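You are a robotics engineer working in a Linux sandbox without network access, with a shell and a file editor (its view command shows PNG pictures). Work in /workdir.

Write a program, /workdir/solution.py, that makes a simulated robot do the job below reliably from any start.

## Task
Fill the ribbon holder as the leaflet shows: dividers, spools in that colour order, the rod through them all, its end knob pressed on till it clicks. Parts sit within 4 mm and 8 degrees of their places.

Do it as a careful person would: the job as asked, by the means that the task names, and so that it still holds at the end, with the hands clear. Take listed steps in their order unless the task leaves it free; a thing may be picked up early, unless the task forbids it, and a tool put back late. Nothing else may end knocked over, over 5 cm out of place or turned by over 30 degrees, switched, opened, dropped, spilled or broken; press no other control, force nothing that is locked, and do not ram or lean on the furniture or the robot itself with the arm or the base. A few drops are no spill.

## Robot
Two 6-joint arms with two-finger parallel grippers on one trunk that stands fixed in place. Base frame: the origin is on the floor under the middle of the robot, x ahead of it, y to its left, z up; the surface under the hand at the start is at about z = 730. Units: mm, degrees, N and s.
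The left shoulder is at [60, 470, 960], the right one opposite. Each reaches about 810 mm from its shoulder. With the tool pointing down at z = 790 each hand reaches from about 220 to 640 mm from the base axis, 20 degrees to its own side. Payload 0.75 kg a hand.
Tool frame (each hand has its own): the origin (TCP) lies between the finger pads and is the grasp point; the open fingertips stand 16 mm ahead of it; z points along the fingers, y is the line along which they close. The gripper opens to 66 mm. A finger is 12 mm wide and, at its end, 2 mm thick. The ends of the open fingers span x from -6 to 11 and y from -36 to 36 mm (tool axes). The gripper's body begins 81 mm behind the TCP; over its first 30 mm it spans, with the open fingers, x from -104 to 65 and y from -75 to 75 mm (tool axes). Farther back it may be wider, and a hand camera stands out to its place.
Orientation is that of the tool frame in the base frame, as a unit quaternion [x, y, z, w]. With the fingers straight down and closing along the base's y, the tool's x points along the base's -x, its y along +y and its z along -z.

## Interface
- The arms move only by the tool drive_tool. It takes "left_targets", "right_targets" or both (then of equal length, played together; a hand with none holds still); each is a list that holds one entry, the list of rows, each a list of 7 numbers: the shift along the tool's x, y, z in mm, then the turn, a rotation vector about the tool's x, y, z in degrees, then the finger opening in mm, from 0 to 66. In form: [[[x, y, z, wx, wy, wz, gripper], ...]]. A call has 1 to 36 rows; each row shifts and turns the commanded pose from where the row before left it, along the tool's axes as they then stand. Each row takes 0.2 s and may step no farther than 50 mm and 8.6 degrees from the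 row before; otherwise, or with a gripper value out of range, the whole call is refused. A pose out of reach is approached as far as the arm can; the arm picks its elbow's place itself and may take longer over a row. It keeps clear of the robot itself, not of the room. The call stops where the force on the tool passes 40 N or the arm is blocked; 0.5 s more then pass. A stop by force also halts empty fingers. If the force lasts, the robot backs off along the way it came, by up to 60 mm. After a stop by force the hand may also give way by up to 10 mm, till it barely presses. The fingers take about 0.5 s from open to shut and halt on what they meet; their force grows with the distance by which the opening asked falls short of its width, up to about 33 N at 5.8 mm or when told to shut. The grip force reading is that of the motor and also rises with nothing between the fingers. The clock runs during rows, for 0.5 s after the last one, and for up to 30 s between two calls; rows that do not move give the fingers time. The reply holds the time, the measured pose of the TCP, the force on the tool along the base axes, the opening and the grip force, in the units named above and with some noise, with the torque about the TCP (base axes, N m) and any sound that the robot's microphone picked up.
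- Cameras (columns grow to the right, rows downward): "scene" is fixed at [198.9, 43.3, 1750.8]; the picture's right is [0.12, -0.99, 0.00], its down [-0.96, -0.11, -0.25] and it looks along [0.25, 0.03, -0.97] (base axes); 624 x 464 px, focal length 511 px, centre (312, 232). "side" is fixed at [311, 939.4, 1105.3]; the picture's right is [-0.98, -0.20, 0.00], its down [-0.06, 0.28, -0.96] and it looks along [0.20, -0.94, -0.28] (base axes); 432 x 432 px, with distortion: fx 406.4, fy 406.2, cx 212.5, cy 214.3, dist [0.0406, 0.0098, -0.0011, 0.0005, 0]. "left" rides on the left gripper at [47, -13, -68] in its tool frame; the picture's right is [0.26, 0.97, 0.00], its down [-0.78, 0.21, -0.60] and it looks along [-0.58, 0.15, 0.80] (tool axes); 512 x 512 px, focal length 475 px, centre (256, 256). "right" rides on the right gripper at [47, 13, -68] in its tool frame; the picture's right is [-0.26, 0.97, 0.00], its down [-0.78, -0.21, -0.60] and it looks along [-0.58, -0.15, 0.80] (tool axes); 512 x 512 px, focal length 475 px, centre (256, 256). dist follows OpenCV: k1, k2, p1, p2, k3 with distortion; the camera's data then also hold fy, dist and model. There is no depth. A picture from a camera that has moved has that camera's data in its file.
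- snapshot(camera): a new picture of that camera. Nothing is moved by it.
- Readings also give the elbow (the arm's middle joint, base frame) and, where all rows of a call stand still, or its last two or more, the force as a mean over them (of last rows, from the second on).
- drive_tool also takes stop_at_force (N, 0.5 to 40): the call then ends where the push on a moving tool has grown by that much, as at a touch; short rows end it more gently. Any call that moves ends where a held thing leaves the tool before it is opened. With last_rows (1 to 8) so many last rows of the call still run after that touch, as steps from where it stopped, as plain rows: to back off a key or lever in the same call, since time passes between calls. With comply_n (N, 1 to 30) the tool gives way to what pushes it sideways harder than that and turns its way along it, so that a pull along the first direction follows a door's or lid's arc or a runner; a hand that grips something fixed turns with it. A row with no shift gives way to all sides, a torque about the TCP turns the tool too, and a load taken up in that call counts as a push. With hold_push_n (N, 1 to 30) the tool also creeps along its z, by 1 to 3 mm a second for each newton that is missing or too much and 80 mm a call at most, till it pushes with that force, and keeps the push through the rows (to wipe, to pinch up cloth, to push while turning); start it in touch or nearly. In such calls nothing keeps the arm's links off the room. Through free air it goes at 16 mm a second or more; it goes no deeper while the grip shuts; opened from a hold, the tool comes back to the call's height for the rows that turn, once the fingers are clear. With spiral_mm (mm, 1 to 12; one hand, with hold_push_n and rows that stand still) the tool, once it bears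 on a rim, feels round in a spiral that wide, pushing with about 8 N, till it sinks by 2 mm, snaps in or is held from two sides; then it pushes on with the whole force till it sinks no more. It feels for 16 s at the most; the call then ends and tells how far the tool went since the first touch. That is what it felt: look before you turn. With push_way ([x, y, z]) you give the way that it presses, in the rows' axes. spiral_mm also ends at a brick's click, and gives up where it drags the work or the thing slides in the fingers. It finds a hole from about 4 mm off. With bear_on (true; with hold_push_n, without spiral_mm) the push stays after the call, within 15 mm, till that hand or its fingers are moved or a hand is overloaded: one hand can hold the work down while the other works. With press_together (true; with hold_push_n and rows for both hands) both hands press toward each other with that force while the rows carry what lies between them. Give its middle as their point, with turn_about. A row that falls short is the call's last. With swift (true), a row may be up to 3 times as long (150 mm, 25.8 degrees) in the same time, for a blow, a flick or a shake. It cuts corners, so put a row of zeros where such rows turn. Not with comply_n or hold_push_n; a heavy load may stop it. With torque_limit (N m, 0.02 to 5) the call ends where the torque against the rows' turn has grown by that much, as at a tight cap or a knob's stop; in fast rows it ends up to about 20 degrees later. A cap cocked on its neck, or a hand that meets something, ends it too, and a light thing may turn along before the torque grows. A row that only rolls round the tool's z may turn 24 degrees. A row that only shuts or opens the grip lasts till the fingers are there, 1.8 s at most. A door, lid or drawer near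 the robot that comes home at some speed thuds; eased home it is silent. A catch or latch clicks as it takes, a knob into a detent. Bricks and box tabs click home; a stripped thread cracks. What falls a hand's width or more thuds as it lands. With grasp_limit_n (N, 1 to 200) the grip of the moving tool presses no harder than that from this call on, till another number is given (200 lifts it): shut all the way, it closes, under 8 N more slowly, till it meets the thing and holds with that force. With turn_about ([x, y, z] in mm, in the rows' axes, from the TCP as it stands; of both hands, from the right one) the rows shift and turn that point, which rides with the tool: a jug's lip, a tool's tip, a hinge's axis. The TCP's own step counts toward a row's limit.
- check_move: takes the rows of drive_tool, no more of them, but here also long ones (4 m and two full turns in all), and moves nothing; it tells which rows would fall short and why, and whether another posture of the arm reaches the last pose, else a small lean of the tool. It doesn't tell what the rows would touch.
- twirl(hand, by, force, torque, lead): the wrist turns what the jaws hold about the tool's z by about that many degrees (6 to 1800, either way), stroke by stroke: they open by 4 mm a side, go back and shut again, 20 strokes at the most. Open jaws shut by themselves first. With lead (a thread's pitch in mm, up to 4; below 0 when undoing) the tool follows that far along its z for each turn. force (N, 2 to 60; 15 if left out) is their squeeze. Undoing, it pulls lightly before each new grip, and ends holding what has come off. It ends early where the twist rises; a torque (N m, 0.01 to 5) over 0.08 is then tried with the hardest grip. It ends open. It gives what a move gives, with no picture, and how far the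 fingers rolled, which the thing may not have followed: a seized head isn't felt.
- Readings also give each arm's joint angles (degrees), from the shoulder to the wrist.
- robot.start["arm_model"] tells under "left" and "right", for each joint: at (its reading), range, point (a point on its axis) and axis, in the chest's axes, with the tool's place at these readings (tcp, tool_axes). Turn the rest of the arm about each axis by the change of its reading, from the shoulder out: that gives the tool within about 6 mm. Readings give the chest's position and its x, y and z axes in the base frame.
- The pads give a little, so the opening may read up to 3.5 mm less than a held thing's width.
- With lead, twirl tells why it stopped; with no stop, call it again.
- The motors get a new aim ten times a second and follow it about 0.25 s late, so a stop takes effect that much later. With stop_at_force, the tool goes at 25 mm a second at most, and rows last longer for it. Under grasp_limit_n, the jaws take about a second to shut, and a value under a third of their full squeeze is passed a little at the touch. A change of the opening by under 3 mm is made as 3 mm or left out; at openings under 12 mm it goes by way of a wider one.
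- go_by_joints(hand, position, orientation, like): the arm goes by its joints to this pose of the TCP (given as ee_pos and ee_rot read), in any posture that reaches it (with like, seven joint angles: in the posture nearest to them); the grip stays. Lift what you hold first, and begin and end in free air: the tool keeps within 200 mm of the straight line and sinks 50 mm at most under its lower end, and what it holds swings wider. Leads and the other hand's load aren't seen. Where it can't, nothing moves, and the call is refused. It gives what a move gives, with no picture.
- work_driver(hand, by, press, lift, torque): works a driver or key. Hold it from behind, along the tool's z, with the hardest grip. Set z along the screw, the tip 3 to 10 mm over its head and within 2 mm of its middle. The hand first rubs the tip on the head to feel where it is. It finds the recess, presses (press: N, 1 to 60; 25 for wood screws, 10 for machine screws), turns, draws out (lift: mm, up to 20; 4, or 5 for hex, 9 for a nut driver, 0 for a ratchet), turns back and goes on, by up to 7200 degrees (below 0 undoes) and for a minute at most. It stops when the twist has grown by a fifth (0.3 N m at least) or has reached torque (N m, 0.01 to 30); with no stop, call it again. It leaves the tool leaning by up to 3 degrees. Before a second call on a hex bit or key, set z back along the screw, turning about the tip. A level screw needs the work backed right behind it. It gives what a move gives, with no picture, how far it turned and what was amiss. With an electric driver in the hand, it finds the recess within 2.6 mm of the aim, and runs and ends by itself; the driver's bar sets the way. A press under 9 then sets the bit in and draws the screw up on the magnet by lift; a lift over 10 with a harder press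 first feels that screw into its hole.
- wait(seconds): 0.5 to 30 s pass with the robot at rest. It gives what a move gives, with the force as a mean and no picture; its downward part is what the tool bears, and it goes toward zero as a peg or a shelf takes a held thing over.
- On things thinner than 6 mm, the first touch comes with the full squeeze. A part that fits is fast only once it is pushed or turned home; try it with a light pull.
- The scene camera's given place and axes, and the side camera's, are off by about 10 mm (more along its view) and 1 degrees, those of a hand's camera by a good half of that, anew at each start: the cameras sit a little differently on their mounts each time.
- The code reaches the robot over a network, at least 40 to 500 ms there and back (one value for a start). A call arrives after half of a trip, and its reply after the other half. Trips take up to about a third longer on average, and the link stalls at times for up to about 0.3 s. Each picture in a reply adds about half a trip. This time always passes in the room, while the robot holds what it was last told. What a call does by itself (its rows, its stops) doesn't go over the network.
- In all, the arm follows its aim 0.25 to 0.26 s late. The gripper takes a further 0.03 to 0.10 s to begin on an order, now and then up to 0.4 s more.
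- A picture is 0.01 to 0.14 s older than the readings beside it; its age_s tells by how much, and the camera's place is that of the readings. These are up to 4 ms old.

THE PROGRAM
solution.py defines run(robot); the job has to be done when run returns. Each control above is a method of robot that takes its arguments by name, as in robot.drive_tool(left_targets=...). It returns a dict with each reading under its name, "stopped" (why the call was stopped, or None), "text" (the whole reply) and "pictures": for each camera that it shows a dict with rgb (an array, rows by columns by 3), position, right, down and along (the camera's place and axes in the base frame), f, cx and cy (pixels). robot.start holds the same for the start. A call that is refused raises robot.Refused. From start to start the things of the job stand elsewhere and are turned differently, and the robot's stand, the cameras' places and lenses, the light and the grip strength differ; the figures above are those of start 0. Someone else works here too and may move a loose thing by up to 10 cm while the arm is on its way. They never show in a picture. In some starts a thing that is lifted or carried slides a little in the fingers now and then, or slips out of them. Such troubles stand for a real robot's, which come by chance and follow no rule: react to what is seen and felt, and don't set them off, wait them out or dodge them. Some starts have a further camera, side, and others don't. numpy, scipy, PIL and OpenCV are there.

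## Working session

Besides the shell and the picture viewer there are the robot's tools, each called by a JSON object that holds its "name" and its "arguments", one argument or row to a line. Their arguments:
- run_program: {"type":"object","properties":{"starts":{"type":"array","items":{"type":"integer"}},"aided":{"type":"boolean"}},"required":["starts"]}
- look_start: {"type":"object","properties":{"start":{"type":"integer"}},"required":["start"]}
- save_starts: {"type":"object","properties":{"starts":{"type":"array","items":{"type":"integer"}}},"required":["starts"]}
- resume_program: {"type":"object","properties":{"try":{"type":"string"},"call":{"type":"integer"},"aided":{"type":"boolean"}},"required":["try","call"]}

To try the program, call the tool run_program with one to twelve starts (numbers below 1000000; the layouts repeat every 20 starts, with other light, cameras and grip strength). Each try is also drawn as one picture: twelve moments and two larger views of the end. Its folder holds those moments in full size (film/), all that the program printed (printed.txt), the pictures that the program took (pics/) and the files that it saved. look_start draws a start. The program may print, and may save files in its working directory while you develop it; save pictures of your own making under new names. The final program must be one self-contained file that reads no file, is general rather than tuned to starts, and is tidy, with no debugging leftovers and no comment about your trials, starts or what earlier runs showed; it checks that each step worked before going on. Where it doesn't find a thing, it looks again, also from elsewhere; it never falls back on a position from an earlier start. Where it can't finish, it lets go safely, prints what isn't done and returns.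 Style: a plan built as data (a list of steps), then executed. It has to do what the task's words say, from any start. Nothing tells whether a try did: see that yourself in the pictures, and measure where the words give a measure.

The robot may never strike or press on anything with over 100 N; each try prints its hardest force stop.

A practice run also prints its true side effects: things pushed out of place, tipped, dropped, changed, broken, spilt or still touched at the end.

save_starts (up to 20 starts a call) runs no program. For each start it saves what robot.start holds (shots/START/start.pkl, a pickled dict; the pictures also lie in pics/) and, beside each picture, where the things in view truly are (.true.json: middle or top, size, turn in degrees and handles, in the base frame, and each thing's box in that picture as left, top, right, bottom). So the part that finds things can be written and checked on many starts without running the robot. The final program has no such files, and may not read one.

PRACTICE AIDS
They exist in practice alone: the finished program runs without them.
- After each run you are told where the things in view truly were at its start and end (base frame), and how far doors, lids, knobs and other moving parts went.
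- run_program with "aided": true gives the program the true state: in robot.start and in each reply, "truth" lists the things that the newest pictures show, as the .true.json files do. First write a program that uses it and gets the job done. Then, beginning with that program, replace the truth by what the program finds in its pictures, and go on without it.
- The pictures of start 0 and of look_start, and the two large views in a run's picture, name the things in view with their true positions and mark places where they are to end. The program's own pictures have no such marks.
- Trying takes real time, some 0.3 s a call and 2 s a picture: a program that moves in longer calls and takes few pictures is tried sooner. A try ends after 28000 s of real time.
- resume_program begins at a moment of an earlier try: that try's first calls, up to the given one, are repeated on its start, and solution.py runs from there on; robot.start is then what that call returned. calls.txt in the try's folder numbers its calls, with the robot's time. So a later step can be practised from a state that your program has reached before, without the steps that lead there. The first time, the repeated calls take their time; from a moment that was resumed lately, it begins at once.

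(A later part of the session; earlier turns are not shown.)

```bash
cd /workdir && cat src/6_job.py
```

```text
# ------------------------------------------------------------------ the job

DIVIDER_SEATS = [shift(0, y, HOLDER_FLOOR) for y in GROOVES]
SPOOL_SEATS = {colour: shift(0, y, HOLDER_FLOOR + SPOOL_RADIUS) for colour, y in zip(COLOUR_ORDER, BAYS)}
HEAD_SEAT = shift(0, HOLDER_END, HOLE_HEIGHT)
NIPPING = [pinch(shift(z=SPOOL_RADIUS - 6), 18, lean, 0) for lean in LEANS]
POKE = turn(y=35) @ DOWN @ shift(x=5, z=-FINGER_END)  # the tool with the corner of its fingertips on a face that looks along z
PULSES = (15, 18, 21, 24, 27, 30, 34, 38)  # N


def spiral(radius, count):
    """Aims that spread evenly from the middle of a disc outwards."""
    return ((r * np.cos(a), r * np.sin(a)) for r, a in zip(np.linspace(0, radius, count), np.arange(count) * 2.4 + 1.57))


class Job(Handler):
    """The steps of the job. Seats are poses in the holder's frame."""

    clicked = False

    def get_ready(self):
        for arm in self.arms:
            arm.settle()
            arm.calibrate()
        self.find_board()
        for arm, point in ((self.left, (-30, 0, 0)), (self.right, (-50, -200, 0))):
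            self.view(arm, np.array(point, float), 280)

    def recover(self):
        """After trouble, find out anew where everything is, and empty the hands."""
        if self.overhead is not None:
            self.survey()
        self.empty_hands()

    def offset(self, arm, seat):
        """How the held part lies from a seat."""
        return twist(inv(self.holder.pose @ seat) @ arm.tool @ arm.hold, np.eye(4))

    def watch(self, arm):
        """Look, and make sure that the holder, as far as it shows, is where it is thought to be."""
        self.look(arm)
        if self.holder.seen > 30 and self.holder.support < 0.5:
            raise Trouble("the holder is not where it was expected")

    def sits(self, part, seat):
        """Whether a divider or a spool, as last seen, is in its seat."""
        if part.pose is None:
            return False
        off = inv(self.holder.pose @ seat) @ part.pose
        square = abs(off[1, 1]) > 0.99 and (part.shape is SPOOL or off[2, 2] > 0.99)
        return square and norm(off[:3, 3]) < (7 if part.shape is SPOOL else 3.5)

    def check_seated(self, arm, part, seat):
        part.pose, part.rides_on = self.holder.pose @ seat, self.holder.name
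        part.doubt = np.r_[0.5, 0.3, 0.3, 0.3, 0.3, 0.3] if part.shape is DIVIDER else np.r_[1.5, 1.5, 0.3, 0.3, 0, 1.5]
        arm.opening = 66
        view = self.vantage(arm, part.pose[:3, 3] + (0, 0, 10), 150)
        if view is not None:
            arm.move((view, FAST))
        self.confirm(arm, part, (0.7, 0.4, 2, 0.5, 2, 0.5) if part.shape is DIVIDER else (2, 2, 2, 0.5, 0, 2))
        say('SEATED', part.name, P(inv(self.holder.pose @ seat) @ part.pose), 'holder', P(self.holder.pose))  #dev
        if not self.sits(part, seat):
            part.rides_on = None
            raise Trouble(f"the {part.name} does not sit in its place")

    def slot_divider(self, number):
        divider = self.dividers[number]
        seat, mouth = DIVIDER_SEATS[number], shift(0, GROOVES[number], HOLDER_SIDE)
        if self.sits(divider, seat):
            divider.rides_on = self.holder.name
            return
        arm = self.fetch(divider, self.holder.pose @ seat, self.arms)

        def over(x, y, z):
            return self.holder.pose @ mouth @ shift(x, y, z) @ inv(arm.hold)

        arm.travel(over(0, 0, 9))
        trim = np.zeros(2)
        for aim in ((0, 0), (0, 0), (-1, 0), (1, 0), (-0.5, 0.6), (-0.5, -0.6), (-1.8, 0), (1.8, 0)):
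            self.watch(arm)
            say('  over', self.offset(arm, mouth), 'hold', twist(arm.hold, arm.grasped))  #dev
            arm.move((over(*aim - trim, 4), 6), (over(*aim - trim, -3.5), 3), free=False)
            landed = self.offset(arm, mouth)
            say('  PECK', aim, landed, arm.force)  #dev
            if landed[2] < -1 and self.lower(arm, self.holder.pose @ mouth @ shift(*landed[:2], -6), 1) < 1.5:
                break
            trim += 0.4 * (landed[:2] - aim)
            arm.move((shift(z=7 - self.offset(arm, mouth)[2]) @ arm.tool, 5))
        else:
            raise Trouble(f"the {divider.name} did not enter its grooves")
        self.lower(arm, self.holder.pose @ seat @ shift(*self.offset(arm, seat)[:2]), 1)
        self.release(arm, 16)
        self.check_seated(arm, divider, seat)

    def lay_spool(self, colour):
        spool, seat = self.spools[colour], SPOOL_SEATS[colour]
        if self.sits(spool, seat):
            spool.rides_on = self.holder.name
            return
        arm = self.fetch(spool, self.holder.pose @ seat, self.arms)

        def over(height):
            return self.holder.pose @ seat @ shift(z=height) @ inv(arm.hold)

        def sinks_to(height):
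            self.watch(arm)
            say('  over', self.offset(arm, seat), 'hold', twist(arm.hold, arm.grasped))  #dev
            arm.move((over(height + 12), 5), (over(height), 5), free=False)
            return self.offset(arm, seat)[2] < height + 4

        arm.travel(over(54))
        for _ in range(3):
            if sinks_to(36) and sinks_to(8):
                break
            arm.move((shift(z=54 - self.offset(arm, seat)[2]) @ arm.tool, 8))
        else:
            raise Trouble(f"the {spool.name} did not enter its bay")
        self.seat_spool(arm, seat)

    def seat_spool(self, arm, seat):
        """Let the held spool down in the middle of its bay, as far as the fingers keep clear of the rim."""
        spool = arm.held
        tips = carry(seat @ inv(arm.hold), [finger_corner(0, 1, 0, near, 0) for near in (0, 1)])
        rim = HOLDER_TOP if abs(seat[1, 3]) > GROOVES[0] else HOLDER_FLOOR + DIVIDER_HEIGHT + 0.5
        lowest = max(rim - tips[:, 2].min(), -0.5)
        self.creep(arm, seat, lambda: inv(arm.hold), (0, 0), (max(lowest, 2), max(lowest, 2), lowest))
        self.release(arm, arm.width + 5)
        self.check_seated(arm, spool, seat)

    def centre_spools(self):
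        """Look at the spools from close by, and set any that stands at one side of its bay in the middle."""
        if not self.clicked:
            for colour in COLOUR_ORDER:
                self.lay_spool(colour)
        middle = carry(self.holder.pose, (0, 0, HOLE_HEIGHT))
        arm = self.nearest(middle)
        arm.opening = 66
        self.view(arm, middle, 180)
        self.look(arm, self.spools.values(), (2, 2, 0.5, 0.3, 0, 1.5))
        say('INSPECT', *[P(inv(self.holder.pose @ seat) @ self.spools[colour].pose)[:3] for colour, seat in SPOOL_SEATS.items() if self.spools[colour].pose is not None], np.array([part.support for part in self.parts]) * 100)  #dev
        for colour, spool in self.spools.items():
            if spool.support < 0.5 or not self.sits(spool, SPOOL_SEATS[colour]):
                self.check_seated(arm, spool, SPOOL_SEATS[colour])
        for _, colour in itertools.product(range(3), COLOUR_ORDER):
            spool, seat = self.spools[colour], SPOOL_SEATS[colour]
            x, y, _ = (inv(self.holder.pose @ seat) @ spool.pose)[:3, 3]
            if abs(y) > 1.6:
                say('NIP', colour, '%.1f %.1f' % (x, y))  #dev
                self.nip(spool, seat, x, y)

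    def nip(self, spool, seat, x, y):
        """Take a spool that stands so far from its seat by its top, and seat it anew."""
        arm, grip = max(itertools.product(self.arms, NIPPING),
                        key=lambda pair: min(pair[0].comfort(self.holder.pose @ seat @ pair[1].tool), EASY_ELBOW))
        self.make_way(arm)
        arm.opening = grip.width + 6
        arm.settle()
        arm.travel(self.holder.pose @ seat @ shift(x, y, 20) @ grip.tool)
        out = self.creep(arm, seat, lambda: grip.tool, (x, 0.7 * y), (12, 9, 6, 3, 0))
        if out < 3:
            arm.grip(0)
        say('  gap', arm.gap)  #dev
        if arm.pinches(grip.width):
            arm.held, arm.width = spool, grip.width
            arm.hold = arm.grasped = inv(shift(z=out) @ grip.tool)
            self.seat_spool(arm, seat)
        else:
            arm.grip(grip.width + 6)
            arm.move((shift(z=25) @ arm.tool, 7))
            self.check_seated(arm, spool, seat)

    def take_head(self):
        """Take the rod by its head with the left hand, where it sticks in the holder."""
        pose = self.rod.pose
        upright = max((pose @ likeness for likeness in LIKENESSES[ROD]), key=lambda pose: pose[2, 2])
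        grip = max(FITTING[ROD], key=lambda grip: min(self.left.comfort(upright @ grip.tool), EASY_ELBOW))
        self.grasp(self.rod, Hold(self.left, grip, upright, 50, 0, 0), upright[:3, :3] @ (0, 20, 25))

    def rod_along(self, out, aim=(0, 0)):
        """The left tool's pose with the rod so far from home, and its tip off the axis by the aim."""
        inside = ROD_TIP - out
        sway = (shift(aim[0], 0, aim[1]) if inside < 30 else
                turn(x=-np.degrees(aim[1] / inside), z=np.degrees(aim[0] / inside)))
        return self.holder.pose @ HEAD_SEAT @ sway @ shift(y=out) @ inv(self.left.hold)

    def thread_rod(self):
        arm, rod = self.left, self.rod
        if rod.pose is not None and self.in_holder(carry(rod.pose, (0, 25 - ROD_TIP, 0)), carry(rod.pose, (0, -ROD_TIP, 0))):
            self.make_way(arm)
            self.take_head()
        else:
            self.fetch(rod, self.holder.pose @ HEAD_SEAT, [arm])
            arm.travel(shift(z=15) @ self.rod_along(ROD_TIP + 20))
            self.watch(arm)
            arm.move((self.rod_along(ROD_TIP + 8), 6))
        try:
            self.feed_rod()
        except Trouble:
            if arm.held:
                arm.move((self.rod_along(self.offset(arm, HEAD_SEAT)[1] + 5), 4), (self.rod_along(ROD_TIP + 20), 8), free=False)
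            raise
        self.release(arm, arm.width + 14)
        rod.pose, rod.doubt = self.holder.pose @ HEAD_SEAT, np.r_[0.5, 1.5, 0.5, 0.3, 0, 0.3]
        self.confirm(arm, rod, 2 * rod.doubt)
        say('SEATED rod', P(inv(self.holder.pose @ HEAD_SEAT) @ rod.pose))  #dev
        if norm((inv(self.holder.pose @ HEAD_SEAT) @ rod.pose)[:3, 3]) > 5:
            raise Trouble("the rod is not home")
        rod.rides_on = self.holder.name

    def in_holder(self, *points):
        """Whether any of these points lies in the bore that runs through the holder and the spools."""
        x, y, z = carry(inv(self.holder.pose @ HEAD_SEAT), points).T
        return ((np.hypot(x, z) < 9) & (y < 2) & (y > -ROD_TIP)).any()

    def feed_rod(self):
        """Push the held rod home in short steps; where it catches, feel round for the next hole."""
        arm, aims = self.left, spiral(4, 24)
        self.watch(arm)
        aim, out, stood = next(aims), self.offset(arm, HEAD_SEAT)[1], self.holder.pose
        while out > 1:
            before, target = out, max(out - 9, -1)
            arm.move((self.rod_along(target, aim), 4), free=False)
            self.watch(arm)
            out = self.offset(arm, HEAD_SEAT)[1]
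            say('  FEED %.1f' % target, np.array(aim), self.offset(arm, HEAD_SEAT), 'tip', carry(inv(self.holder.pose @ HEAD_SEAT) @ arm.tool @ arm.hold, [(0, -ROD_TIP, 0)])[0], arm.force, 'holder', P(self.holder.pose)[[0, 1, 5]], 'hold', twist(arm.hold, arm.grasped))  #dev
            if before - out < 0.5 * (before - target):
                if out < 3.5:
                    return
                aim = next(aims, None)
                if aim is None or norm((self.holder.pose - stood)[:3, 3]) > 12:
                    raise Trouble("the rod does not go through")
                arm.move((self.rod_along(out + 4, aim), 4), free=False)
                out = self.offset(arm, HEAD_SEAT)[1]

    def end_seat(self, arm):
        """The frame on a hand's end of the holder: z points out along the rod, x is spun to suit the arm."""
        side = 1 if arm is self.left else -1
        seats = [shift(0, side * HOLDER_END, HOLE_HEIGHT) @ turn(x=-90 * side) @ turn(z=-side * (90 + spin))
                 for spin in (0, 10, 20, 30)]
        return max(seats, key=lambda seat: min(arm.comfort(self.holder.pose @ seat @ shift(z=15) @ POKE), 70))

    def creep(self, arm, seat, tool, aim, outs):
        """Bring a tool pose along a seat's axis through these distances, correcting its sideways miss at each."""
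        trim = np.zeros(2)
        for number, out in enumerate(outs):
            if number % 2 == 0:
                self.watch(arm)
            arm.move((self.holder.pose @ seat @ shift(*aim - trim, out) @ tool(), 3), free=False)
            reached = (inv(self.holder.pose @ seat) @ arm.tool @ inv(tool()))[:3, 3]
            say('  creep %.1f' % out, np.array(aim), reached, 'trim', trim, arm.force)  #dev
            trim += 0.7 * (reached[:2] - aim)
        return reached[2]

    def face_end(self, arm, part):
        """Bring the open hand before the rod's head or the knob, and make sure that it is there."""
        approach = self.holder.pose @ self.end_seat(arm) @ shift(z=KNOB_HEIGHT + 25) @ POKE
        arm.opening = 66
        if norm(twist(approach, arm.tool)[:3]) > 45:
            arm.travel(shift(z=20) @ approach)
            self.watch(arm)
        arm.move((approach, 8))
        self.confirm(arm, part, (0.7, 3, 0.7, 1, 0, 1))

    def touch_end(self, arm, part, gap):
        """Set the fingertips, a little apart, on the rod's head or the knob, and push that to within this gap."""
        self.face_end(arm, part)
        seat = self.end_seat(arm)
        out = (inv(self.holder.pose @ seat) @ part.pose)[2, 3]
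        arm.grip(12)
        self.creep(arm, seat, lambda: POKE, (0, 0), KNOB_HEIGHT + np.r_[out + np.arange(13, 3, -3), min(out, gap) + 0.5])

    def knob_on_rod(self):
        """Whether the knob, as last seen, is on the rod's tip."""
        if self.knob.pose is None:
            return False
        off = inv(self.holder.pose @ self.end_seat(self.right)) @ self.knob.pose
        return norm(off[:2, 3]) < 4 and off[2, 2] > 0.95 and abs(off[2, 3]) < 12

    def fit_knob(self):
        """Press knob and rod together in the grips that put them on or, at a second go, with the fingertips."""
        try:
            if not self.knob_on_rod():
                self.start_knob()
                checkpoint(self, 'started')  #dev
                self.clicked = self.press() and self.withstands_pull()
            elif not self.clicked:
                self.touch_end(self.left, self.rod, 0.5)
                self.touch_end(self.right, self.knob, KNOB_LIP)
                self.clicked = self.press()
        finally:
            self.leave_ends()
        self.knob.pose = self.holder.pose @ self.end_seat(self.right) @ shift(z=2)
        self.knob.rides_on, self.knob.doubt = self.holder.name, np.r_[0.5, 1, 0.5, 0.5, 0, 0.5]
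        self.face_end(self.right, self.knob)
        say('SEATED knob', P(inv(self.holder.pose @ self.end_seat(self.right)) @ self.knob.pose), self.knob.seen, self.knob.support, 'holder', P(self.holder.pose))  #dev
        if not self.clicked:
            raise Trouble("the knob did not click home")

    def leave_ends(self):
        """Let go of the rod and of the knob on it, and draw the hands back along the rod."""
        for arm in self.arms:
            if arm.held and arm.held.rides_on:
                arm.held.pose, arm.held = arm.tool @ arm.hold, None
                arm.grip(arm.width + 14)
        for arm in self.arms:
            seat = self.holder.pose @ self.end_seat(arm)
            if norm(arm.tool[:3, 3] - seat[:3, 3]) < 50:
                arm.move((shift(*25 * seat[:3, 2]) @ arm.tool, 5), free=False)

    def start_knob(self):
        """Slip the knob over the rod's tip, while the left hand keeps the rod home."""
        left, right, seat = self.left, self.right, self.end_seat(self.right)

        def along(out):
            return self.holder.pose @ seat @ shift(z=out) @ inv(right.hold)

        self.clicked = False
        self.fetch(self.knob, self.holder.pose @ seat, [right])
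        right.travel(shift(z=25) @ along(50))
        self.watch(right)
        right.move((along(30), 8))
        self.take_head()
        checkpoint(self, 'both')  #dev
        for aim in spiral(2.6, 12):
            left.move((self.rod_along(-1), 3), free=False)
            backing = left.tool
            out = self.creep(right, seat, lambda: inv(right.hold), aim, (26, 23, 20, 17, 14.5, KNOB_LIP))
            left.take(right.reply)
            out -= twist(backing, left.tool)[:3] @ self.holder.pose[:3, 1]
            say('  KNOB', np.array(aim), 'out %.1f' % out, twist(left.tool, backing))  #dev
            if out < 9:
                self.knob.rides_on = self.holder.name
                return
            right.move((along(29), 4), free=False)
        raise Trouble("the knob does not go onto the rod")

    def press(self):
        """Press the hands toward each other along the rod, in ever harder pulses; tells whether the knob clicked."""
        axis = self.holder.pose[:3, 1]
        self.push([arm.tool for arm in self.arms], [2, 4, 4])
        anchors = [arm.tool for arm in self.arms]
        for force in PULSES:
            ramp = np.linspace(3, force, force // 10 + 2).tolist()
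            clicked = "snap" in self.push(anchors, ramp[1:] + 3 * [force] + ramp[::-1])
            drifts = np.array([twist(arm.tool, anchor)[:3] for arm, anchor in zip(self.arms, anchors)])
            say('  PRESS', force, clicked, *[twist(arm.tool, anchor) for arm, anchor in zip(self.arms, anchors)], 'closed %.1f' % ((drifts[1] - drifts[0]) @ axis), self.left.force, self.right.force)  #dev
            if clicked or norm(drifts, axis=1).max() > 6:
                break
        return clicked

    def withstands_pull(self):
        """Whether the hands, holding rod and knob, stay together under a light pull."""
        anchors = [arm.tool for arm in self.arms]
        self.push(anchors, [0, -1, -2, -2])
        left, right = (twist(arm.tool, anchor)[:3] @ self.holder.pose[:3, 1] for arm, anchor in zip(self.arms, anchors))
        say('  PULL %.1f' % (left - right))  #dev
        self.push(anchors, [0, 1, 2])
        return left - right < 2

    def push(self, poses, forces):
        """Let both hands press inward along the rod with these forces, a row each; returns what was heard.

        Sounds between two calls are not reported, so a pulse has to begin and end within one.
        """
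        axis = self.holder.pose[:3, 1]
        rows = [[], []]
        for force in forces:
            steps = [arm.rows([arm.pressing(pose, way * force * axis)]) for arm, pose, way in zip(self.arms, poses, (-1, 1))]
            for own, step in zip(rows, steps):
                own += step + [[0] * 6 + step[-1][6:]] * (max(map(len, steps)) - len(step))
        reply = self.robot.drive_tool(left_targets=rows[:1], right_targets=rows[1:])
        for arm in self.arms:
            arm.take(reply)
            if reply["stopped"]:
                arm.settle()
        return str(reply.get("heard", ""))

    def stand_clear(self):
        self.empty_hands()
        for arm in self.arms:
            self.park(arm)


Step = namedtuple("Step", "text action arguments")
PLAN = [
    Step("find the board and the parts", Job.get_ready, ()),
    *(Step(f"slot divider {number + 1} into its grooves", Job.slot_divider, (number,)) for number in range(len(GROOVES))),
    *(Step(f"lay the {colour} spool in its bay", Job.lay_spool, (colour,)) for colour in COLOUR_ORDER),
    Step("centre the spools in their bays", Job.centre_spools, ()),
    Step("push the rod through from the left", Job.thread_rod, ()),
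    Step("press the knob on till it clicks", Job.fit_knob, ()),
    Step("check that the spools are still centred", Job.centre_spools, ()),
    Step("take the hands clear", Job.stand_clear, ()),
]
ATTEMPTS = 6


def carry_out(job, step):
    """Try a step, taking stock anew after each failure; tells whether it worked."""
    for attempt in range(ATTEMPTS):
        try:
            if attempt:
                job.recover()
            step.action(job, *step.arguments)
            checkpoint(job, step.action.__name__ + ''.join(map(str, step.arguments[:1])))  #dev
            return True
        except (Trouble, job.robot.Refused) as trouble:
            print(f"Trying to {step.text}: {trouble}.")
            say('TROUBLE', step.text, trouble)  #dev
    return False


def run(robot):
    job = Job(robot)
    for number, step in enumerate(PLAN):
        if not carry_out(job, step):
            carry_out(job, PLAN[-1])
            print("Not done: " + "; ".join(step.text for step in PLAN[number:-1]) + ".")
            return
    print("The ribbon holder is filled.")
```

```bash
cd /workdir && cat dev/b.sh dev/full.py dev/inject.py tmp/cfg.py dev/sum.sh dev/sum2.sh dev/res.sh dev/off.py dev/sub.py; ls dev runs | head -120
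```

```text
#!/bin/bash
# b.sh experiment.py : dev build
cd /workdir; cat src/[1-9]_*.py dev/hooks.py "$@" > solution.py; python3 -m py_compile solution.py; date

import traceback
def verdict(robot):
    r = robot.snapshot(camera='scene'); t = r.get('truth')
    if not t: return
    t = t['things'] if isinstance(t, dict) else t
    get = lambda n: np.array([x['centre'] for x in t if x['name'] == n]).reshape(-1, 3)
    d, s, rod, knob = get('divider'), get('ribbon spool'), get('spool rod'), get('end knob')
    if len(d) == 4 and len(rod) and len(knob):
        o = d.mean(0); u = (rod[0] - knob[0]) * [1, 1, 0]; u /= norm(u); R = np.array([np.cross(u, [0, 0, 1]), u, [0, 0, 1]])
        rel = lambda a: sorted(((a - o * [1, 1, 0]) @ R.T).tolist(), key=lambda p: -p[1])
        dd = np.array(rel(d)) - [(0, y, 768.5) for y in GROOVES]
        ds = np.array(rel(s)) - [(0, y, 774.5) for y in BAYS] if len(s) == 5 else np.full((1, 3), 99.)
        say('VERDICT div %.1f spool %.1f' % (norm(dd, axis=1).max(), norm(ds, axis=1).max()), 'spool y', ds[:, 1], 'x', ds[:, 0], 'rod', np.array(rel(rod))[0], 'knob', np.array(rel(knob))[0], 'tilts', [x['tilt'] for x in t if x['name'] in ('divider', 'ribbon spool')])
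    else: say('VERDICT incomplete', len(d), len(s), len(rod), len(knob))
_run = run
def run(robot):
    robot = Rec(robot)
    try: _run(robot); verdict(robot)
    except Exception: say(traceback.format_exc()); print('CRASH', traceback.format_exc()[-300:])

INJ = dict(rng=None, plan={})
_pick = Handler.pick
def pick(self, part, hold):
    plan = INJ['plan'].get(part.name)
    if not plan or plan.pop(0) is None: return _pick(self, part, hold)
    arm = hold.arm; h = INJ['rng'].uniform(*INJ['h'])
    self.make_way(arm)
    self.grasp(part, hold, 40 * retreat(hold.pose @ hold.grip.tool))
    part.rides_on = None
    side = INJ['rng'].normal(size=3) * [1, 1, 0] * h / 12
    arm.move((shift(*min(h, 20) * retreat(arm.tool)) @ arm.tool, 7), (shift(*h * retreat(arm.tool) + side) @ arm.tool, FAST), ease=False)
    say('INJECT', part.name, 'h %.0f' % h)
    arm.held = None; arm.opening = min(arm.width + 12, 66); arm.drive([arm.command])
    arm.opening = 0; arm.held = part; arm.drive([arm.command])
Handler.pick = pick
def run(robot):
    robot = Rec(robot)
    rng = INJ['rng'] = np.random.default_rng(int(abs(robot.start['left_ee_pos'][0]) * 10) + SEED); INJ['h'] = HEIGHTS
    job = Job(robot)
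    for part in job.parts:
        if rng.random() < SHARE[part.shape]: INJ['plan'][part.name] = [None, 1] if rng.random() < 0.35 and part.shape is DIVIDER else [1]
    try:
        failed = False
        for step in PLAN[:STEPS]:
            if failed and step.action not in (Job.slot_divider, Job.lay_spool): break
            if not carry_out(job, step):
                failed = True; say('FAILED', step.text); print('FAILED', step.text); carry_out(job, PLAN[-1])
        job.stand_clear(); verdict(robot)
    except Exception: say(traceback.format_exc()); print('CRASH', traceback.format_exc()[-300:])
SEED=0; HEIGHTS=(15,60); STEPS=99; SHARE={DIVIDER:0.7,SPOOL:0.5,ROD:1,KNOB:1}
import builtins
def print(*a, **k):
    if k or not str(a[0]).startswith('Trying'): builtins.print(*a, **k)
#!/bin/bash
# sum.sh RUN : one short report for each start
cd /workdir
for d in $(ls -dv runs/$1_*); do f=$d/dev.txt
echo "== $d  pecks $(grep -c PECK $f) nips $(grep -c NIP $f) feeds $(grep -c FEED $f) knobtries $(grep -c ' KNOB' $f) press $(grep PRESS $f | awk '{printf "%s%s ",$4,($5=="True"?"!":"")}') pull $(grep PULL $f | awk '{printf "%s ",$4}') $(grep 'SEATED knob' $f | tail -1 | sed -E 's/.*holder/holder/')"
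grep -E "TROUBLE|LOCATE|Error|VERDICT|heard: [^s]" $f | sed -E "s, tilts.*,," | cut -c1-170 | head -14
done
#!/bin/bash
# sum2.sh RUN : what became of injected drops
cd /workdir
for d in $(ls -dv runs/$1_*); do echo "== $d"
grep -E "INJECT|TROUBLE|LOCATE|DRAG|FAILED|Error|VERDICT|heard: [^s]|route .* width (62|41|53|9) " $d/dev.txt | grep -v "slipped out" | sed -E "s/ t[0-9]+\]/]/; s/, tilts.*//; s/ spool y.*//; s/ tool \[.*//; s/TROUBLE .* (grooves|bay|left|clicks) the/T/; s/LOCATE ([a-z0-9 ]*) \[[^]]*\]/L \1/; s/ +/ /g; s/TEXT None//" | cut -c1-100 | tr '\n' ';' | cut -c1-${2:-2500}; echo
done
#!/bin/bash
# res.sh CHECKPOINT_PATH FIRST_STEP LAST_STEP [extra.py] : build a resume program
cd /workdir
cat > tmp/res.py <<EOT

def run(robot):
    robot = Rec(robot)
    job = resume(robot, ['$1'])
    try:
        for step in PLAN[$2:$3]:
            if not carry_out(job, step): say('FAILED', step.text); break
        job.stand_clear(); verdict(robot)
    except Exception: say(traceback.format_exc()); print('CRASH', traceback.format_exc()[-300:])
EOT
dev/b.sh dev/full.py $4 tmp/res.py
# off.py : offline job from a checkpoint
import sys,glob,pickle,time
exec(''.join(open(f).read() for f in sorted(glob.glob('/workdir/src/[1-9]_*.py'))+['/workdir/dev/hooks.py']))
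def say(*a): pass
class R: 
    class Refused(Exception): pass
def offline(path): return restore(R(),'/workdir/runs/'+path)
def sub(f,a,b):
    f='/workdir/src/'+{1:'1_shapes',2:'2_vision',3:'3_arm',4:'4_bench',5:'5_handling',6:'6_job'}[f]+'.py'
    s=open(f).read(); assert s.count(a)==1,(f,s.count(a),a); open(f,'w').write(s.replace(a,b))
dev:
b.sh
base0.py
base1.py
body.py
bundle.py
bundle2.py
bundle3.py
cal.py
cal2.py
common.py
cyc.py
cycle.py
cycle2.py
dbg.py
e1.py
e10.py
e11.py
e12.py
e13.py
e14.py
e15.py
e16.py
e17.py
e18.py
e19.py
e2.py
e3.py
e4.py
e5.py
e6.py
e7.py
e8.py
e9.py
fing.py
flat.py
flat2.py
flat3.py
flat4.py
full.py
geo.py
held.py
held2.py
hooks.py
idtest.py
inject.py
j1.py
j2.py
j3.py
j4.py
j5.py
jl.py
kn1.py
kn2.py
knob.py
mont.py
off.py
par.json
par2.json
par3.json
plan.py
plan2.py
plan3.py
plan4.py
press_log.py
pull.py
reach.py
rel.py
res.sh
stick.py
stick2.py
stiff.py
stuckfit.py
sub.py
sum.sh
sum2.sh
v.py
v0.py
zoom.py

runs:
002_start4
003_start0
004_start7
005_start0
005_start7
006_start0
006_start1
006_start10
006_start11
006_start12
006_start13
006_start17
006_start3
006_start4
006_start5
006_start6
006_start8
007_start0
007_start12
008_start0
008_start2
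008_start7
009_start0
009_start12
010_start0
011_start0
012_start0
012_start12
013_start0
013_start12
013_start23
013_start30
014_start0
014_start12
014_start24
014_start26
015_start0
015_start10
015_start3
```

```bash
cd /workdir && cat dev/hooks.py dev/stick.py dev/stick2.py; sed -n 640,660p runs/041_start101/calls.txt | cut -c1-160; ls runs/041_start101 | head; sed -n 366,382p runs/041_start108/calls.txt | cut -c1-160;
```

```text
# ---------------- dev hooks
import pickle, time, os
np.set_printoptions(suppress=True, linewidth=200, precision=1)
DEV = dict(n=0, calls=0, log=[], truth=None, t=0)
def say(*a):
    with open('dev.txt', 'a') as f: print('[c%d t%.0f]' % (DEV['calls'], DEV['t']), *a, file=f)
class Rec:
    def __init__(s, robot): s.r = robot; s.start = DEV['start'] = robot.start; s.Refused = robot.Refused
    def __getattr__(s, name):
        if name.startswith('__') or name == 'r': raise AttributeError(name)
        f = getattr(s.r, name)
        def call(**kw):
            r = f(**kw); DEV['calls'] += 1; DEV['t'] = r.get('clock', DEV['t'])
            if name == 'snapshot': DEV['shot'] = r['pictures'][kw['camera']]
            if r.get('truth'): DEV['truth'] = r['truth']
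            extra = [l for l in r['text'].split('\n') if not l.startswith(('left', 'right', 'chest', 'clock', 'stops so far'))]
            if name != 'snapshot' and (extra or r['stopped']): say('  TEXT', r['stopped'], extra)
            return r
        return call
    def __getstate__(s): return {}
def overlay(fits, label):
    p = fits[-1].picture; keep = p.camera
    im = (255 * (p.rgb[:, :, ::-1] / 255) ** .75).astype(np.uint8).copy()
    for fit in fits:
        p.camera = fit.camera
        if len(fit.points) >= 8:
            px = p.project(fit.points); off, w = p.find_edges(px, fit.normals, 3)
            for q, a, o in zip(px, w, off):
                cv2.circle(im, tuple((q * 16).astype(int)), 14, (255, 0, 0) if a < .2 else (0, 255, 0) if abs(o) < 1 else (0, 0, 255), -1, cv2.LINE_AA, 4)
    p.camera = keep
    if im.shape[0] == im.shape[1]: im = im[::-1, ::-1].copy()
    cv2.putText(im, label, (3, 18), 0, .65, (0, 255, 255), 2)
    cv2.imwrite('v%03d.jpg' % DEV['calls'], im, [1, 88])
_fit_init = Fit.__init__
FITS = []
def _fit(self, *a, **k): _fit_init(self, *a, **k); FITS.append(self)
Fit.__init__ = _fit
_look = Bench.look
def look(self, arm, *a, **k):
    FITS.clear(); T0 = arm.tool; h0 = arm.hold; e0 = arm.errors.copy()
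    try: return _look(self, arm, *a, **k)
    finally:
        if FITS:
            f = FITS[-1]; f = ([x for x in FITS if x.things[1:] and x.things[1].seen == self.holder.seen and x.things[1].support == self.holder.support] or [f])[-1]; held = [x for x in FITS[:-1] if len(x.things) == 1]; held = [x for x in held if x.things[0].pose is arm.hold] or held[:1]
            say('  look', arm.side[0], 'n%d sup%.2f' % (len(f.points), f.support), 'dtool', twist(arm.tool, T0),
                ' '.join('%s:%d/%.2f' % (t.name.replace('divider ', 'd').replace(' spool', ''), t.seen, t.support) for t in f.things if t.seen > 10),
                ('HELD %d/%.2f %s' % (held[0].things[0].seen, held[0].things[0].support, twist(arm.hold, h0))) if held and arm.held else '')
            overlay(held + [f], '%d %s' % (DEV['calls'], arm.side))
            if DEV.get('keep'): pickle.dump(dict(shot=DEV['shot'], side=arm.side, mount=arm.mount, gap=arm.gap, fits=[dict(camera=x.camera, things=[(t.name, t.pose, t.seen, t.support) for t in x.things]) for x in held + [f]]), open('k%03d.pkl' % DEV['calls'], 'wb'))
Bench.look = look
def P(pose): return twist(pose, np.eye(4))
def things_of(b): return [b.holder] + b.parts
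def checkpoint(bench, name):
    name += '2' * os.path.exists('cp_%s.pkl' % name); say('CHECKPOINT', name)
    th = things_of(bench)
    arms = [{k: (th.index(v) if k == 'held' and v is not None else v) for k, v in a.__dict__.items() if k not in ('robot', 'chain')} for a in bench.arms]
    plain = lambda d: {k: v for k, v in d.items() if isinstance(v, (np.ndarray, int, float, str, tuple, bool, type(None))) and not (isinstance(v, tuple) and v and isinstance(v[0], Arm))}
    pickle.dump(dict(start=DEV['start'], arms=arms, things=[plain(t.__dict__) for t in th], bench=plain(bench.__dict__), calls=DEV['calls']), open('cp_%s.pkl' % name, 'wb'))
def restore(robot, path):
    d = pickle.load(open(path, 'rb')); robot.start = DEV['start'] = d['start']; DEV['calls'] = d['calls']
    bench = Job(robot); th = things_of(bench)
    for a, x in zip(bench.arms, d['arms']):
        a.__dict__.update(x); a.held = None if x['held'] is None else th[x['held']]
    for t, x in zip(th, d['things']): t.__dict__.update(x)
    bench.__dict__.update(d['bench']); bench.holder.pose[2, 3] = MAT_TOP
    return bench

def resume(robot, paths):
    """Pick the checkpoint whose joints match the present readings."""
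    now = robot.start
    for path in paths:
        d = pickle.load(open('/workdir/runs/' + path, 'rb'))
        if all(abs(np.array(a['reply'][a['side'] + '_ee_pos']) - now[a['side'] + '_ee_pos']).max() < 3 for a in d['arms']):
            job = restore(robot, '/workdir/runs/' + path); DEV['t'] = now['clock']; say('RESUMED', path)
            for arm in job.arms: arm.take(now)
            return job
    raise SystemExit('no checkpoint')

_drive = Arm.drive
def drive(self, commands, **o):
    r = _drive(self, commands, **o)
    with open('joints.txt', 'a') as f: print(DEV['calls'], int(self.side == 'left'), *np.r_[self.command, self.joints, self.force, self.reply[self.side + '_torque'], self.chain.forward(self.joints)[1].ravel()].round(4), file=f)
    return r
Arm.drive = drive

_follow = Arm.follow
def follow(self, path, free=True):
    q0 = self.joints
    try: return _follow(self, path, free)
    finally:
        if path is not None:
            ways = np.zeros(6)
            for a, b in zip(path, path[1:]): ways = np.clip(ways + (b - a) / 0.08, -1, 1)
            with open('moves.txt', 'a') as f: print(DEV['calls'], int(self.side == 'left'), int(free), int(bool(self.held)), len(path), *np.r_[q0, path[-1], ways, self.command, self.joints, self.chain.forward(self.joints)[1].ravel()].round(4), file=f)
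Arm.follow = follow


_identify = identify
def identify(part, picture, point, screens):
    camera = picture.camera
    pickle.dump(dict(shot=DEV['shot'], covered=np.packbits(picture.covered), camera=camera, point=point, name=part.name, last=part.last_pose,
                     screens=[(t.name, t.pose) for t in screens], truth=DEV['truth']), open('id%03d.pkl' % DEV['calls'], 'wb'))
    found = _identify(part, picture, point, screens)
    overlay([Fit(picture, camera, [found.copy(doubt=np.zeros(6))], screens=screens)], 'ID %d %.2f' % (DEV['calls'], found.support))
    return found

def run(robot):
    robot = Rec(robot)
    job = Job(robot)
    rng = np.random.default_rng(int(abs(robot.start['left_ee_pos'][0]) * 10))
    try:
        carry_out(job, PLAN[0])
        arm = job.right; job.make_way(arm)
        for part in job.dividers[1:3]:
            lean = 10 if part is job.dividers[1] else 25
            tool = lambda x, z: part.pose @ pinch(shift(x, 0, z), 4, lean, 0).tool
            arm.opening = 32; arm.settle(); arm.travel(shift(z=30) @ tool(-13, 21)); job.confirm(arm, part, 2 * part.doubt)
            for n in range(CYCLES):
                x, z = (rng.normal(-13, 1.5), rng.normal(21, 1.2)) if rng.random() < 0.4 else (rng.uniform(-25, 12), rng.uniform(18.5, 35))
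                press = rng.random() < 0.6
                arm.opening = 24
                arm.move((shift(z=12) @ tool(x, z), 12), (tool(x, z), 6), free=False)
                if n % 6 == 0:
                    job.confirm(arm, part, (2, .5, 0, 0, 0, 1)); arm.move((tool(x, z), 6), free=False)
                at = carry(inv(part.pose) @ arm.tool, (0, 0, FINGER_END))
                arm.opening = 0; arm.drive([arm.command]); gap = arm.gap
                if press: arm.move((shift(z=-4) @ arm.tool, 3), free=False)
                gap2 = arm.gap
                arm.grip(3.4, 6.8)
                here = arm.tool
                arm.move((shift(z=47 - z) @ here, 12), free=False)
                arm.opening = 0; arm.drive([arm.command]); stuck = arm.gap > 1.5
                say('STICK', lean, int(press), '%.1f %.1f %.1f %.1f %.1f' % (*at, gap, gap2), int(stuck))
                if stuck:
                    job.look(arm); arm.move((here, 5), free=False); arm.grip(24); arm.move((shift(z=30) @ here, 12), free=False); job.confirm(arm, part, (2, .5, 0, 0, 0, 1))
                else:
                    arm.opening = 24; arm.drive([arm.command])
            arm.move((shift(z=50) @ arm.tool, 12))
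        job.stand_clear()
    except Exception: say(traceback.format_exc()); print('CRASH', traceback.format_exc()[-100:])
CYCLES = 130

def run(robot):
    last = [robot.start]
    def go(dz, opening, n=1):
        R = Rotation.from_quat(last[0]['right_ee_rot']).as_matrix()
        last[0] = robot.drive_tool(right_targets=[[[*(R.T @ (0, 0, dz / n)).tolist(), 0, 0, 0, opening]] * n])
        return last[0]
    r = go(0, 0); print('light', r['right_opening'], r['right_grip_force'])
    r = go(15, 0, 3); print('up', r['right_opening'], r['right_grip_force']); go(-17, 0, 5)
    go(0, 6.8)
    go(0, 32); go(40, 32, 7)
    print('gap', go(0, 0)['right_opening'])
    go(0, 32)
640 853.5 s snapshot
641 854.7 s drive_tool
642 854.8 s snapshot
643 855.8 s drive_tool
644 856.8 s drive_tool
645 858.2 s drive_tool
646 859.6 s drive_tool
647 862.7 s drive_tool
648 862.8 s snapshot
649 864.6 s drive_tool
650 865.8 s drive_tool
651 866.9 s drive_tool
652 867.7 s drive_tool
653 868.7 s drive_tool
654 869.9 s drive_tool
655 870.9 s drive_tool
656 872.5 s drive_tool
657 872.5 s snapshot
658 878.7 s drive_tool
659 879.4 s drive_tool
660 880.2 s go_by_joints
calls.txt
cp_get_ready.pkl
cp_slot_divider0.pkl
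cp_slot_divider1.pkl
cp_slot_divider2.pkl
dev.txt
film
film.png
id663.pkl
joints.txt
366 541.3 s drive_tool
367 541.5 s snapshot
368 542.7 s drive_tool
369 543.8 s drive_tool
370 545.4 s drive_tool
371 546.9 s drive_tool
372 550.2 s drive_tool
373 550.5 s snapshot
374 552.6 s drive_tool
375 553.9 s drive_tool
376 555.2 s drive_tool
377 556.2 s drive_tool
378 557.6 s drive_tool
379 559.0 s drive_tool
380 560.2 s drive_tool
381 561.9 s drive_tool
382 562.1 s snapshot
```

```bash
cd /workdir && for d in runs/04[2-9]_start10[18] runs/05*_start10[18]; do echo "== $d: $(head -c 300 $d/printed.txt | tr '\n' ';')"; done; grep -n -A14 'c643 \|c642 ' runs/041_start101/dev.txt | cut -c1-220 | head -30; grep route runs/041_start101/dev.txt | tail -2 | cut -c1-250;  grep route runs/041_start108/dev.txt | tail -2 | cut -c1-250
```

```text
== runs/043_start108: shear 0 [3.7 7.4] gap 2.4; down 5.3;shear 0 [2.4 6.7] gap 0.0;
== runs/044_start101: shear 0 [4.1 6.3] gap 3.0; down 4.8;shear 0 [4.4 6.7] gap 3.0; down 4.5;shear 2 [3.3 6.3 4.1 0.9] gap 3.3; down 5.4;shear 4 [4.4 6.7 5.2 2.1] gap 3.3; down 4.1;shear 7 [4.4 6.7 1.9 2.8] gap 3.3; down 4.7;
== runs/045_start101: [(0.2, 0.7), (0.1, 0.6), (0.4, 2.4), (0.1, 5.8), (0.0, 5.1), (-2.8, 1.9)];gap 0.0;
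== runs/046_start108: [(0.6, -0.5), (0.5, 0.6), (0.3, 0.8), (0.1, 3.2), (-0.3, 2.4), (-1.0, 3.7)];gap 2.6;
== runs/047_start101: 
== runs/047_start108: 
== runs/048_start108: gap 2.4;0.5 0.0 17.2; 1 0.0 19.1; 1.5 1.9 0.0; 2 1.9 0.0; 2.5 1.9 0.0; 3 1.9 0.0; 3.5 4.0 0.0; 
== runs/049_start101: gap 3.3;0.5 3.0 33.3; 1 0.0 24.7; 1.5 1.9 0.0; 2 1.9 0.0; 2.5 1.9 0.1; 3 1.9 0.1; 3.5 4.1 0.0; 
== runs/050_start108: light 3.4 24.2;up 3.8 7.9;gap 0.0;
== runs/051_start101: light 3.0 33.2;up 3.7 10.4;gap 0.0;
== runs/052_start108: light 3.4 24.2;up 3.4 24.0;gap 0.0;
== runs/053_start101: light 3.0 33.2;up 3.0 33.1;gap 0.0;
377:[c642 t855]   look r n689 sup0.93 dtool [-0.5  0.3  0.6 -0.  -0.1  0.1] board:231/0.96 d4:163/0.89 red:82/0.96 green:182/0.91 purple:31/0.92 
378:[c642 t855]   miss [0.9 1.  0.3 0.  0.1 0.1]
379-[c644 t857]   gap 3.0 32.9 [-0.3 -0.9  0.1  0.1 -0.1  0. ]
380-[c645 t858]   lifted 17.7
381-[c648 t863]   look r n288 sup0.93 dtool [-0.1  0.5  0.6 -0.4  0.3 -0. ] board:159/0.94 green:33/0.85 purple:96/0.94 HELD 91/0.89 [ 0.   0.2 -0.1 -0.2 -0.3  0.1]
382-[c649 t865]   lower 2.0 [0.  0.  3.  0.  0.1 0.1] [-0.1  1.1  3. ]
383-[c650 t866]   lower -1.5 [-0.4 -0.8  0.6 -0.2  0.1 -0. ] [-0.2 -1.7  8. ]
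384-[c651 t867]   lower -3.9 [-0.3 -0.5  0.4 -0.2  0.1 -0. ] [ 0.9  2.  13.1]
385-[c657 t872]   look r n967 sup0.83 dtool [-0.2  0.2  0.6  0.3  0.1 -0.1] board:310/0.93 holder:57/0.82 d4:128/0.26 red:92/0.97 green:266/0.94 purple:114/0.85 
386-[c657 t872] CYCLE FAILED the divider 4 is not where it was expected
387-[c661 t880] find_holder [-0.7 -0.1  0.8  0.   0.   0.4] 0.8852022
388-[c663 t886]   look l n86 sup1.00 dtool [-0.2  0.4 -0.8  0.3  0.5 -0.2] board:86/1.00 
389-[c663 t886] LOCATE divider 4 [ 253.9 -115.8   15. ] [ 270.1 -139.9   13.7   86.9  103.2   91.4] 50 0.93 1.5
390-[c663 t886] TROUBLE slot divider 4 into its grooves the divider 4 lies so that no hand can take it
391-[c666 t896] find_holder [-0.7 -0.1  0.8  0.   0.   0.4] 0.89070547
392-[c666 t896] TROUBLE slot divider 4 into its grooves the divider 4 lies so that no hand can take it
[c239 t313] route divider 2 left width 4 open 32 ease 70 tool [-170.4 -185.9   36.8  -10.5   -6.  -119.9] grip [-15.8   0.   36.8   0.  -10.    0. ] spot None
[c463 t614] route divider 3 left width 4 open 32 ease 70 tool [-171.1 -185.9   36.8  -10.5   -6.1 -119.5] grip [-15.8   0.   36.8   0.  -10.    0. ] spot None
[c870 t1803] route divider 3 left width 4 open 32 ease 70 tool [-169.1  -84.9   36.8  -10.5   -6.  -119.6] grip [-15.8   0.   36.8   0.  -10.    0. ] spot None
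[c1076 t2114] route divider 4 left width 4 open 32 ease 70 tool [-169.7  -84.7   36.8  -10.1   -6.3 -115.5] grip [-15.8   0.   36.8   0.  -10.    0. ] spot None
```

```bash
cd /workdir && for d in runs/041_*; do echo "$d: $(grep ' gap ' $d/dev.txt | awk '$4<6 {printf "%s\n",$4"/"int($5+.5)}' | sort | uniq -c | awk '{printf "%s×%s ",$2,$1}')"; done; grep -B12 -m1 'CYCLE FAILED' runs/041_start108/dev.txt | cut -c1-200
```

```text
runs/041_start101: 3.0/33×8 3.3/32×3 3.3/33×17 3.3/34×1 
runs/041_start102: 2.9/32×3 2.9/33×35 2.9/34×1 3.1/33×1 
runs/041_start103: 2.7/32×1 2.7/33×9 3.0/33×3 
runs/041_start104: 3.0/31×4 3.3/30×1 3.3/31×33 3.3/32×2 
runs/041_start105: 2.9/31×3 2.9/32×19 3.1/32×2 3.2/31×1 3.2/32×9 3.2/33×1 
runs/041_start106: 2.9/33×29 2.9/34×2 
runs/041_start107: 2.8/30×2 2.8/31×36 2.8/32×2 
runs/041_start108: 0.0/19×2 2.9/24×1 3.0/23×1 3.0/24×13 3.2/23×1 3.2/24×1 3.4/24×10 3.4/25×2 3.5/24×10 
[c362 t534]   stands [-0.4 -0.3  0.   0.   0.   1.2]
[c362 t534] CYCLE ok
[c365 t538]   look r n515 sup0.85 dtool [-0.2  0.5 -0.1  0.1  0.   0.1] board:228/0.89 holder:91/0.75 d1:11/0.82 d2:110/0.86 red:34/0.82 green:14/0.86 knob:38/0.89 
[c367 t541]   look r n320 sup0.93 dtool [-0.3  0.3 -1.   0.1 -0.3  0.2] board:130/0.98 holder:11/0.81 d2:165/0.89 knob:14/1.00 
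[c367 t541]   miss [ 1.1  0.2  1.6  0.2 -0.1 -0.1]
[c369 t544]   gap 2.9 23.8 [-0.3 -0.5 -0.2  0.  -0.1 -0.1]
[c370 t545]   lifted 19.0
[c373 t550]   look r n144 sup0.94 dtool [-0.3  0.4 -0.   0.1  0.1 -0. ] board:127/0.98 knob:14/0.67 HELD 76/0.89 [ 0.5 -0.  -0.3  0.4 -0.1  0.2]
[c374 t553]   lower 2.0 [ 0.3  0.1  2.5  0.1  0.  -0. ] [0.2 1.8 2.2]
[c375 t554]   lower -2.0 [ 0.2 -0.5  0.1 -0.1  0.2 -0. ] [ -4.  -10.2   6.9]
[c376 t555]   lower -4.4 [ 0.2  0.3 -0.1  0.1  0.1 -0. ] [-4.  -9.2  9.2]
[c382 t562]   look r n463 sup0.80 dtool [ 0.5  0.2  0.8 -0.1  0.6 -0.2] board:218/0.92 holder:90/0.77 d2:76/0.45 red:28/0.82 green:12/0.75 knob:39/0.92 
[c382 t562] CYCLE FAILED the divider 2 is not where it was expected
```

```bash
cd /workdir && cat dev/cycle.py; grep 'CYCLE' runs/041_start101/dev.txt | tail -3;  ls runs/041_start108/*.pkl | head -5; grep -m3 CHECKPOINT runs/041_start108/dev.txt
```

```text
def truth_tilt(robot):
    t = DEV['truth']; t = t['things'] if isinstance(t, dict) else t
    return [x['tilt'] for x in t if x['name'] == 'divider']
def run(robot):
    robot = Rec(robot)
    job = Job(robot)
    try:
        carry_out(job, PLAN[0])
        for k, part in enumerate(job.dividers):
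            try:
                hold, spot = job.route(part, job.holder.pose @ DIVIDER_SEATS[k], job.arms)
                if spot is not None:
                    for n in range(CYCLES):
                        job.pick(part, hold); job.set_down(spot); say('CYCLE ok')
                        hold = job.place(part, part.pose)(spot.arm, spot.grip)
                        if hold.arm is None: break
            except Trouble as e:
                say('CYCLE FAILED', e); job.recover()
            if not carry_out(job, PLAN[1 + k]): say('FAILED', k); break
        job.stand_clear()
    except Exception: say(traceback.format_exc()); print('CRASH', traceback.format_exc()[-300:])
CYCLES = 9
[c611 t819] CYCLE ok
[c631 t844] CYCLE ok
[c657 t872] CYCLE FAILED the divider 4 is not where it was expected
runs/041_start108/cp_get_ready.pkl
runs/041_start108/cp_slot_divider0.pkl
runs/041_start108/cp_slot_divider1.pkl
runs/041_start108/cp_slot_divider2.pkl
runs/041_start108/cp_slot_divider3.pkl
[c19 t31] CHECKPOINT get_ready
[c224 t331] CHECKPOINT slot_divider0
[c689 t1545] CHECKPOINT slot_divider1
```

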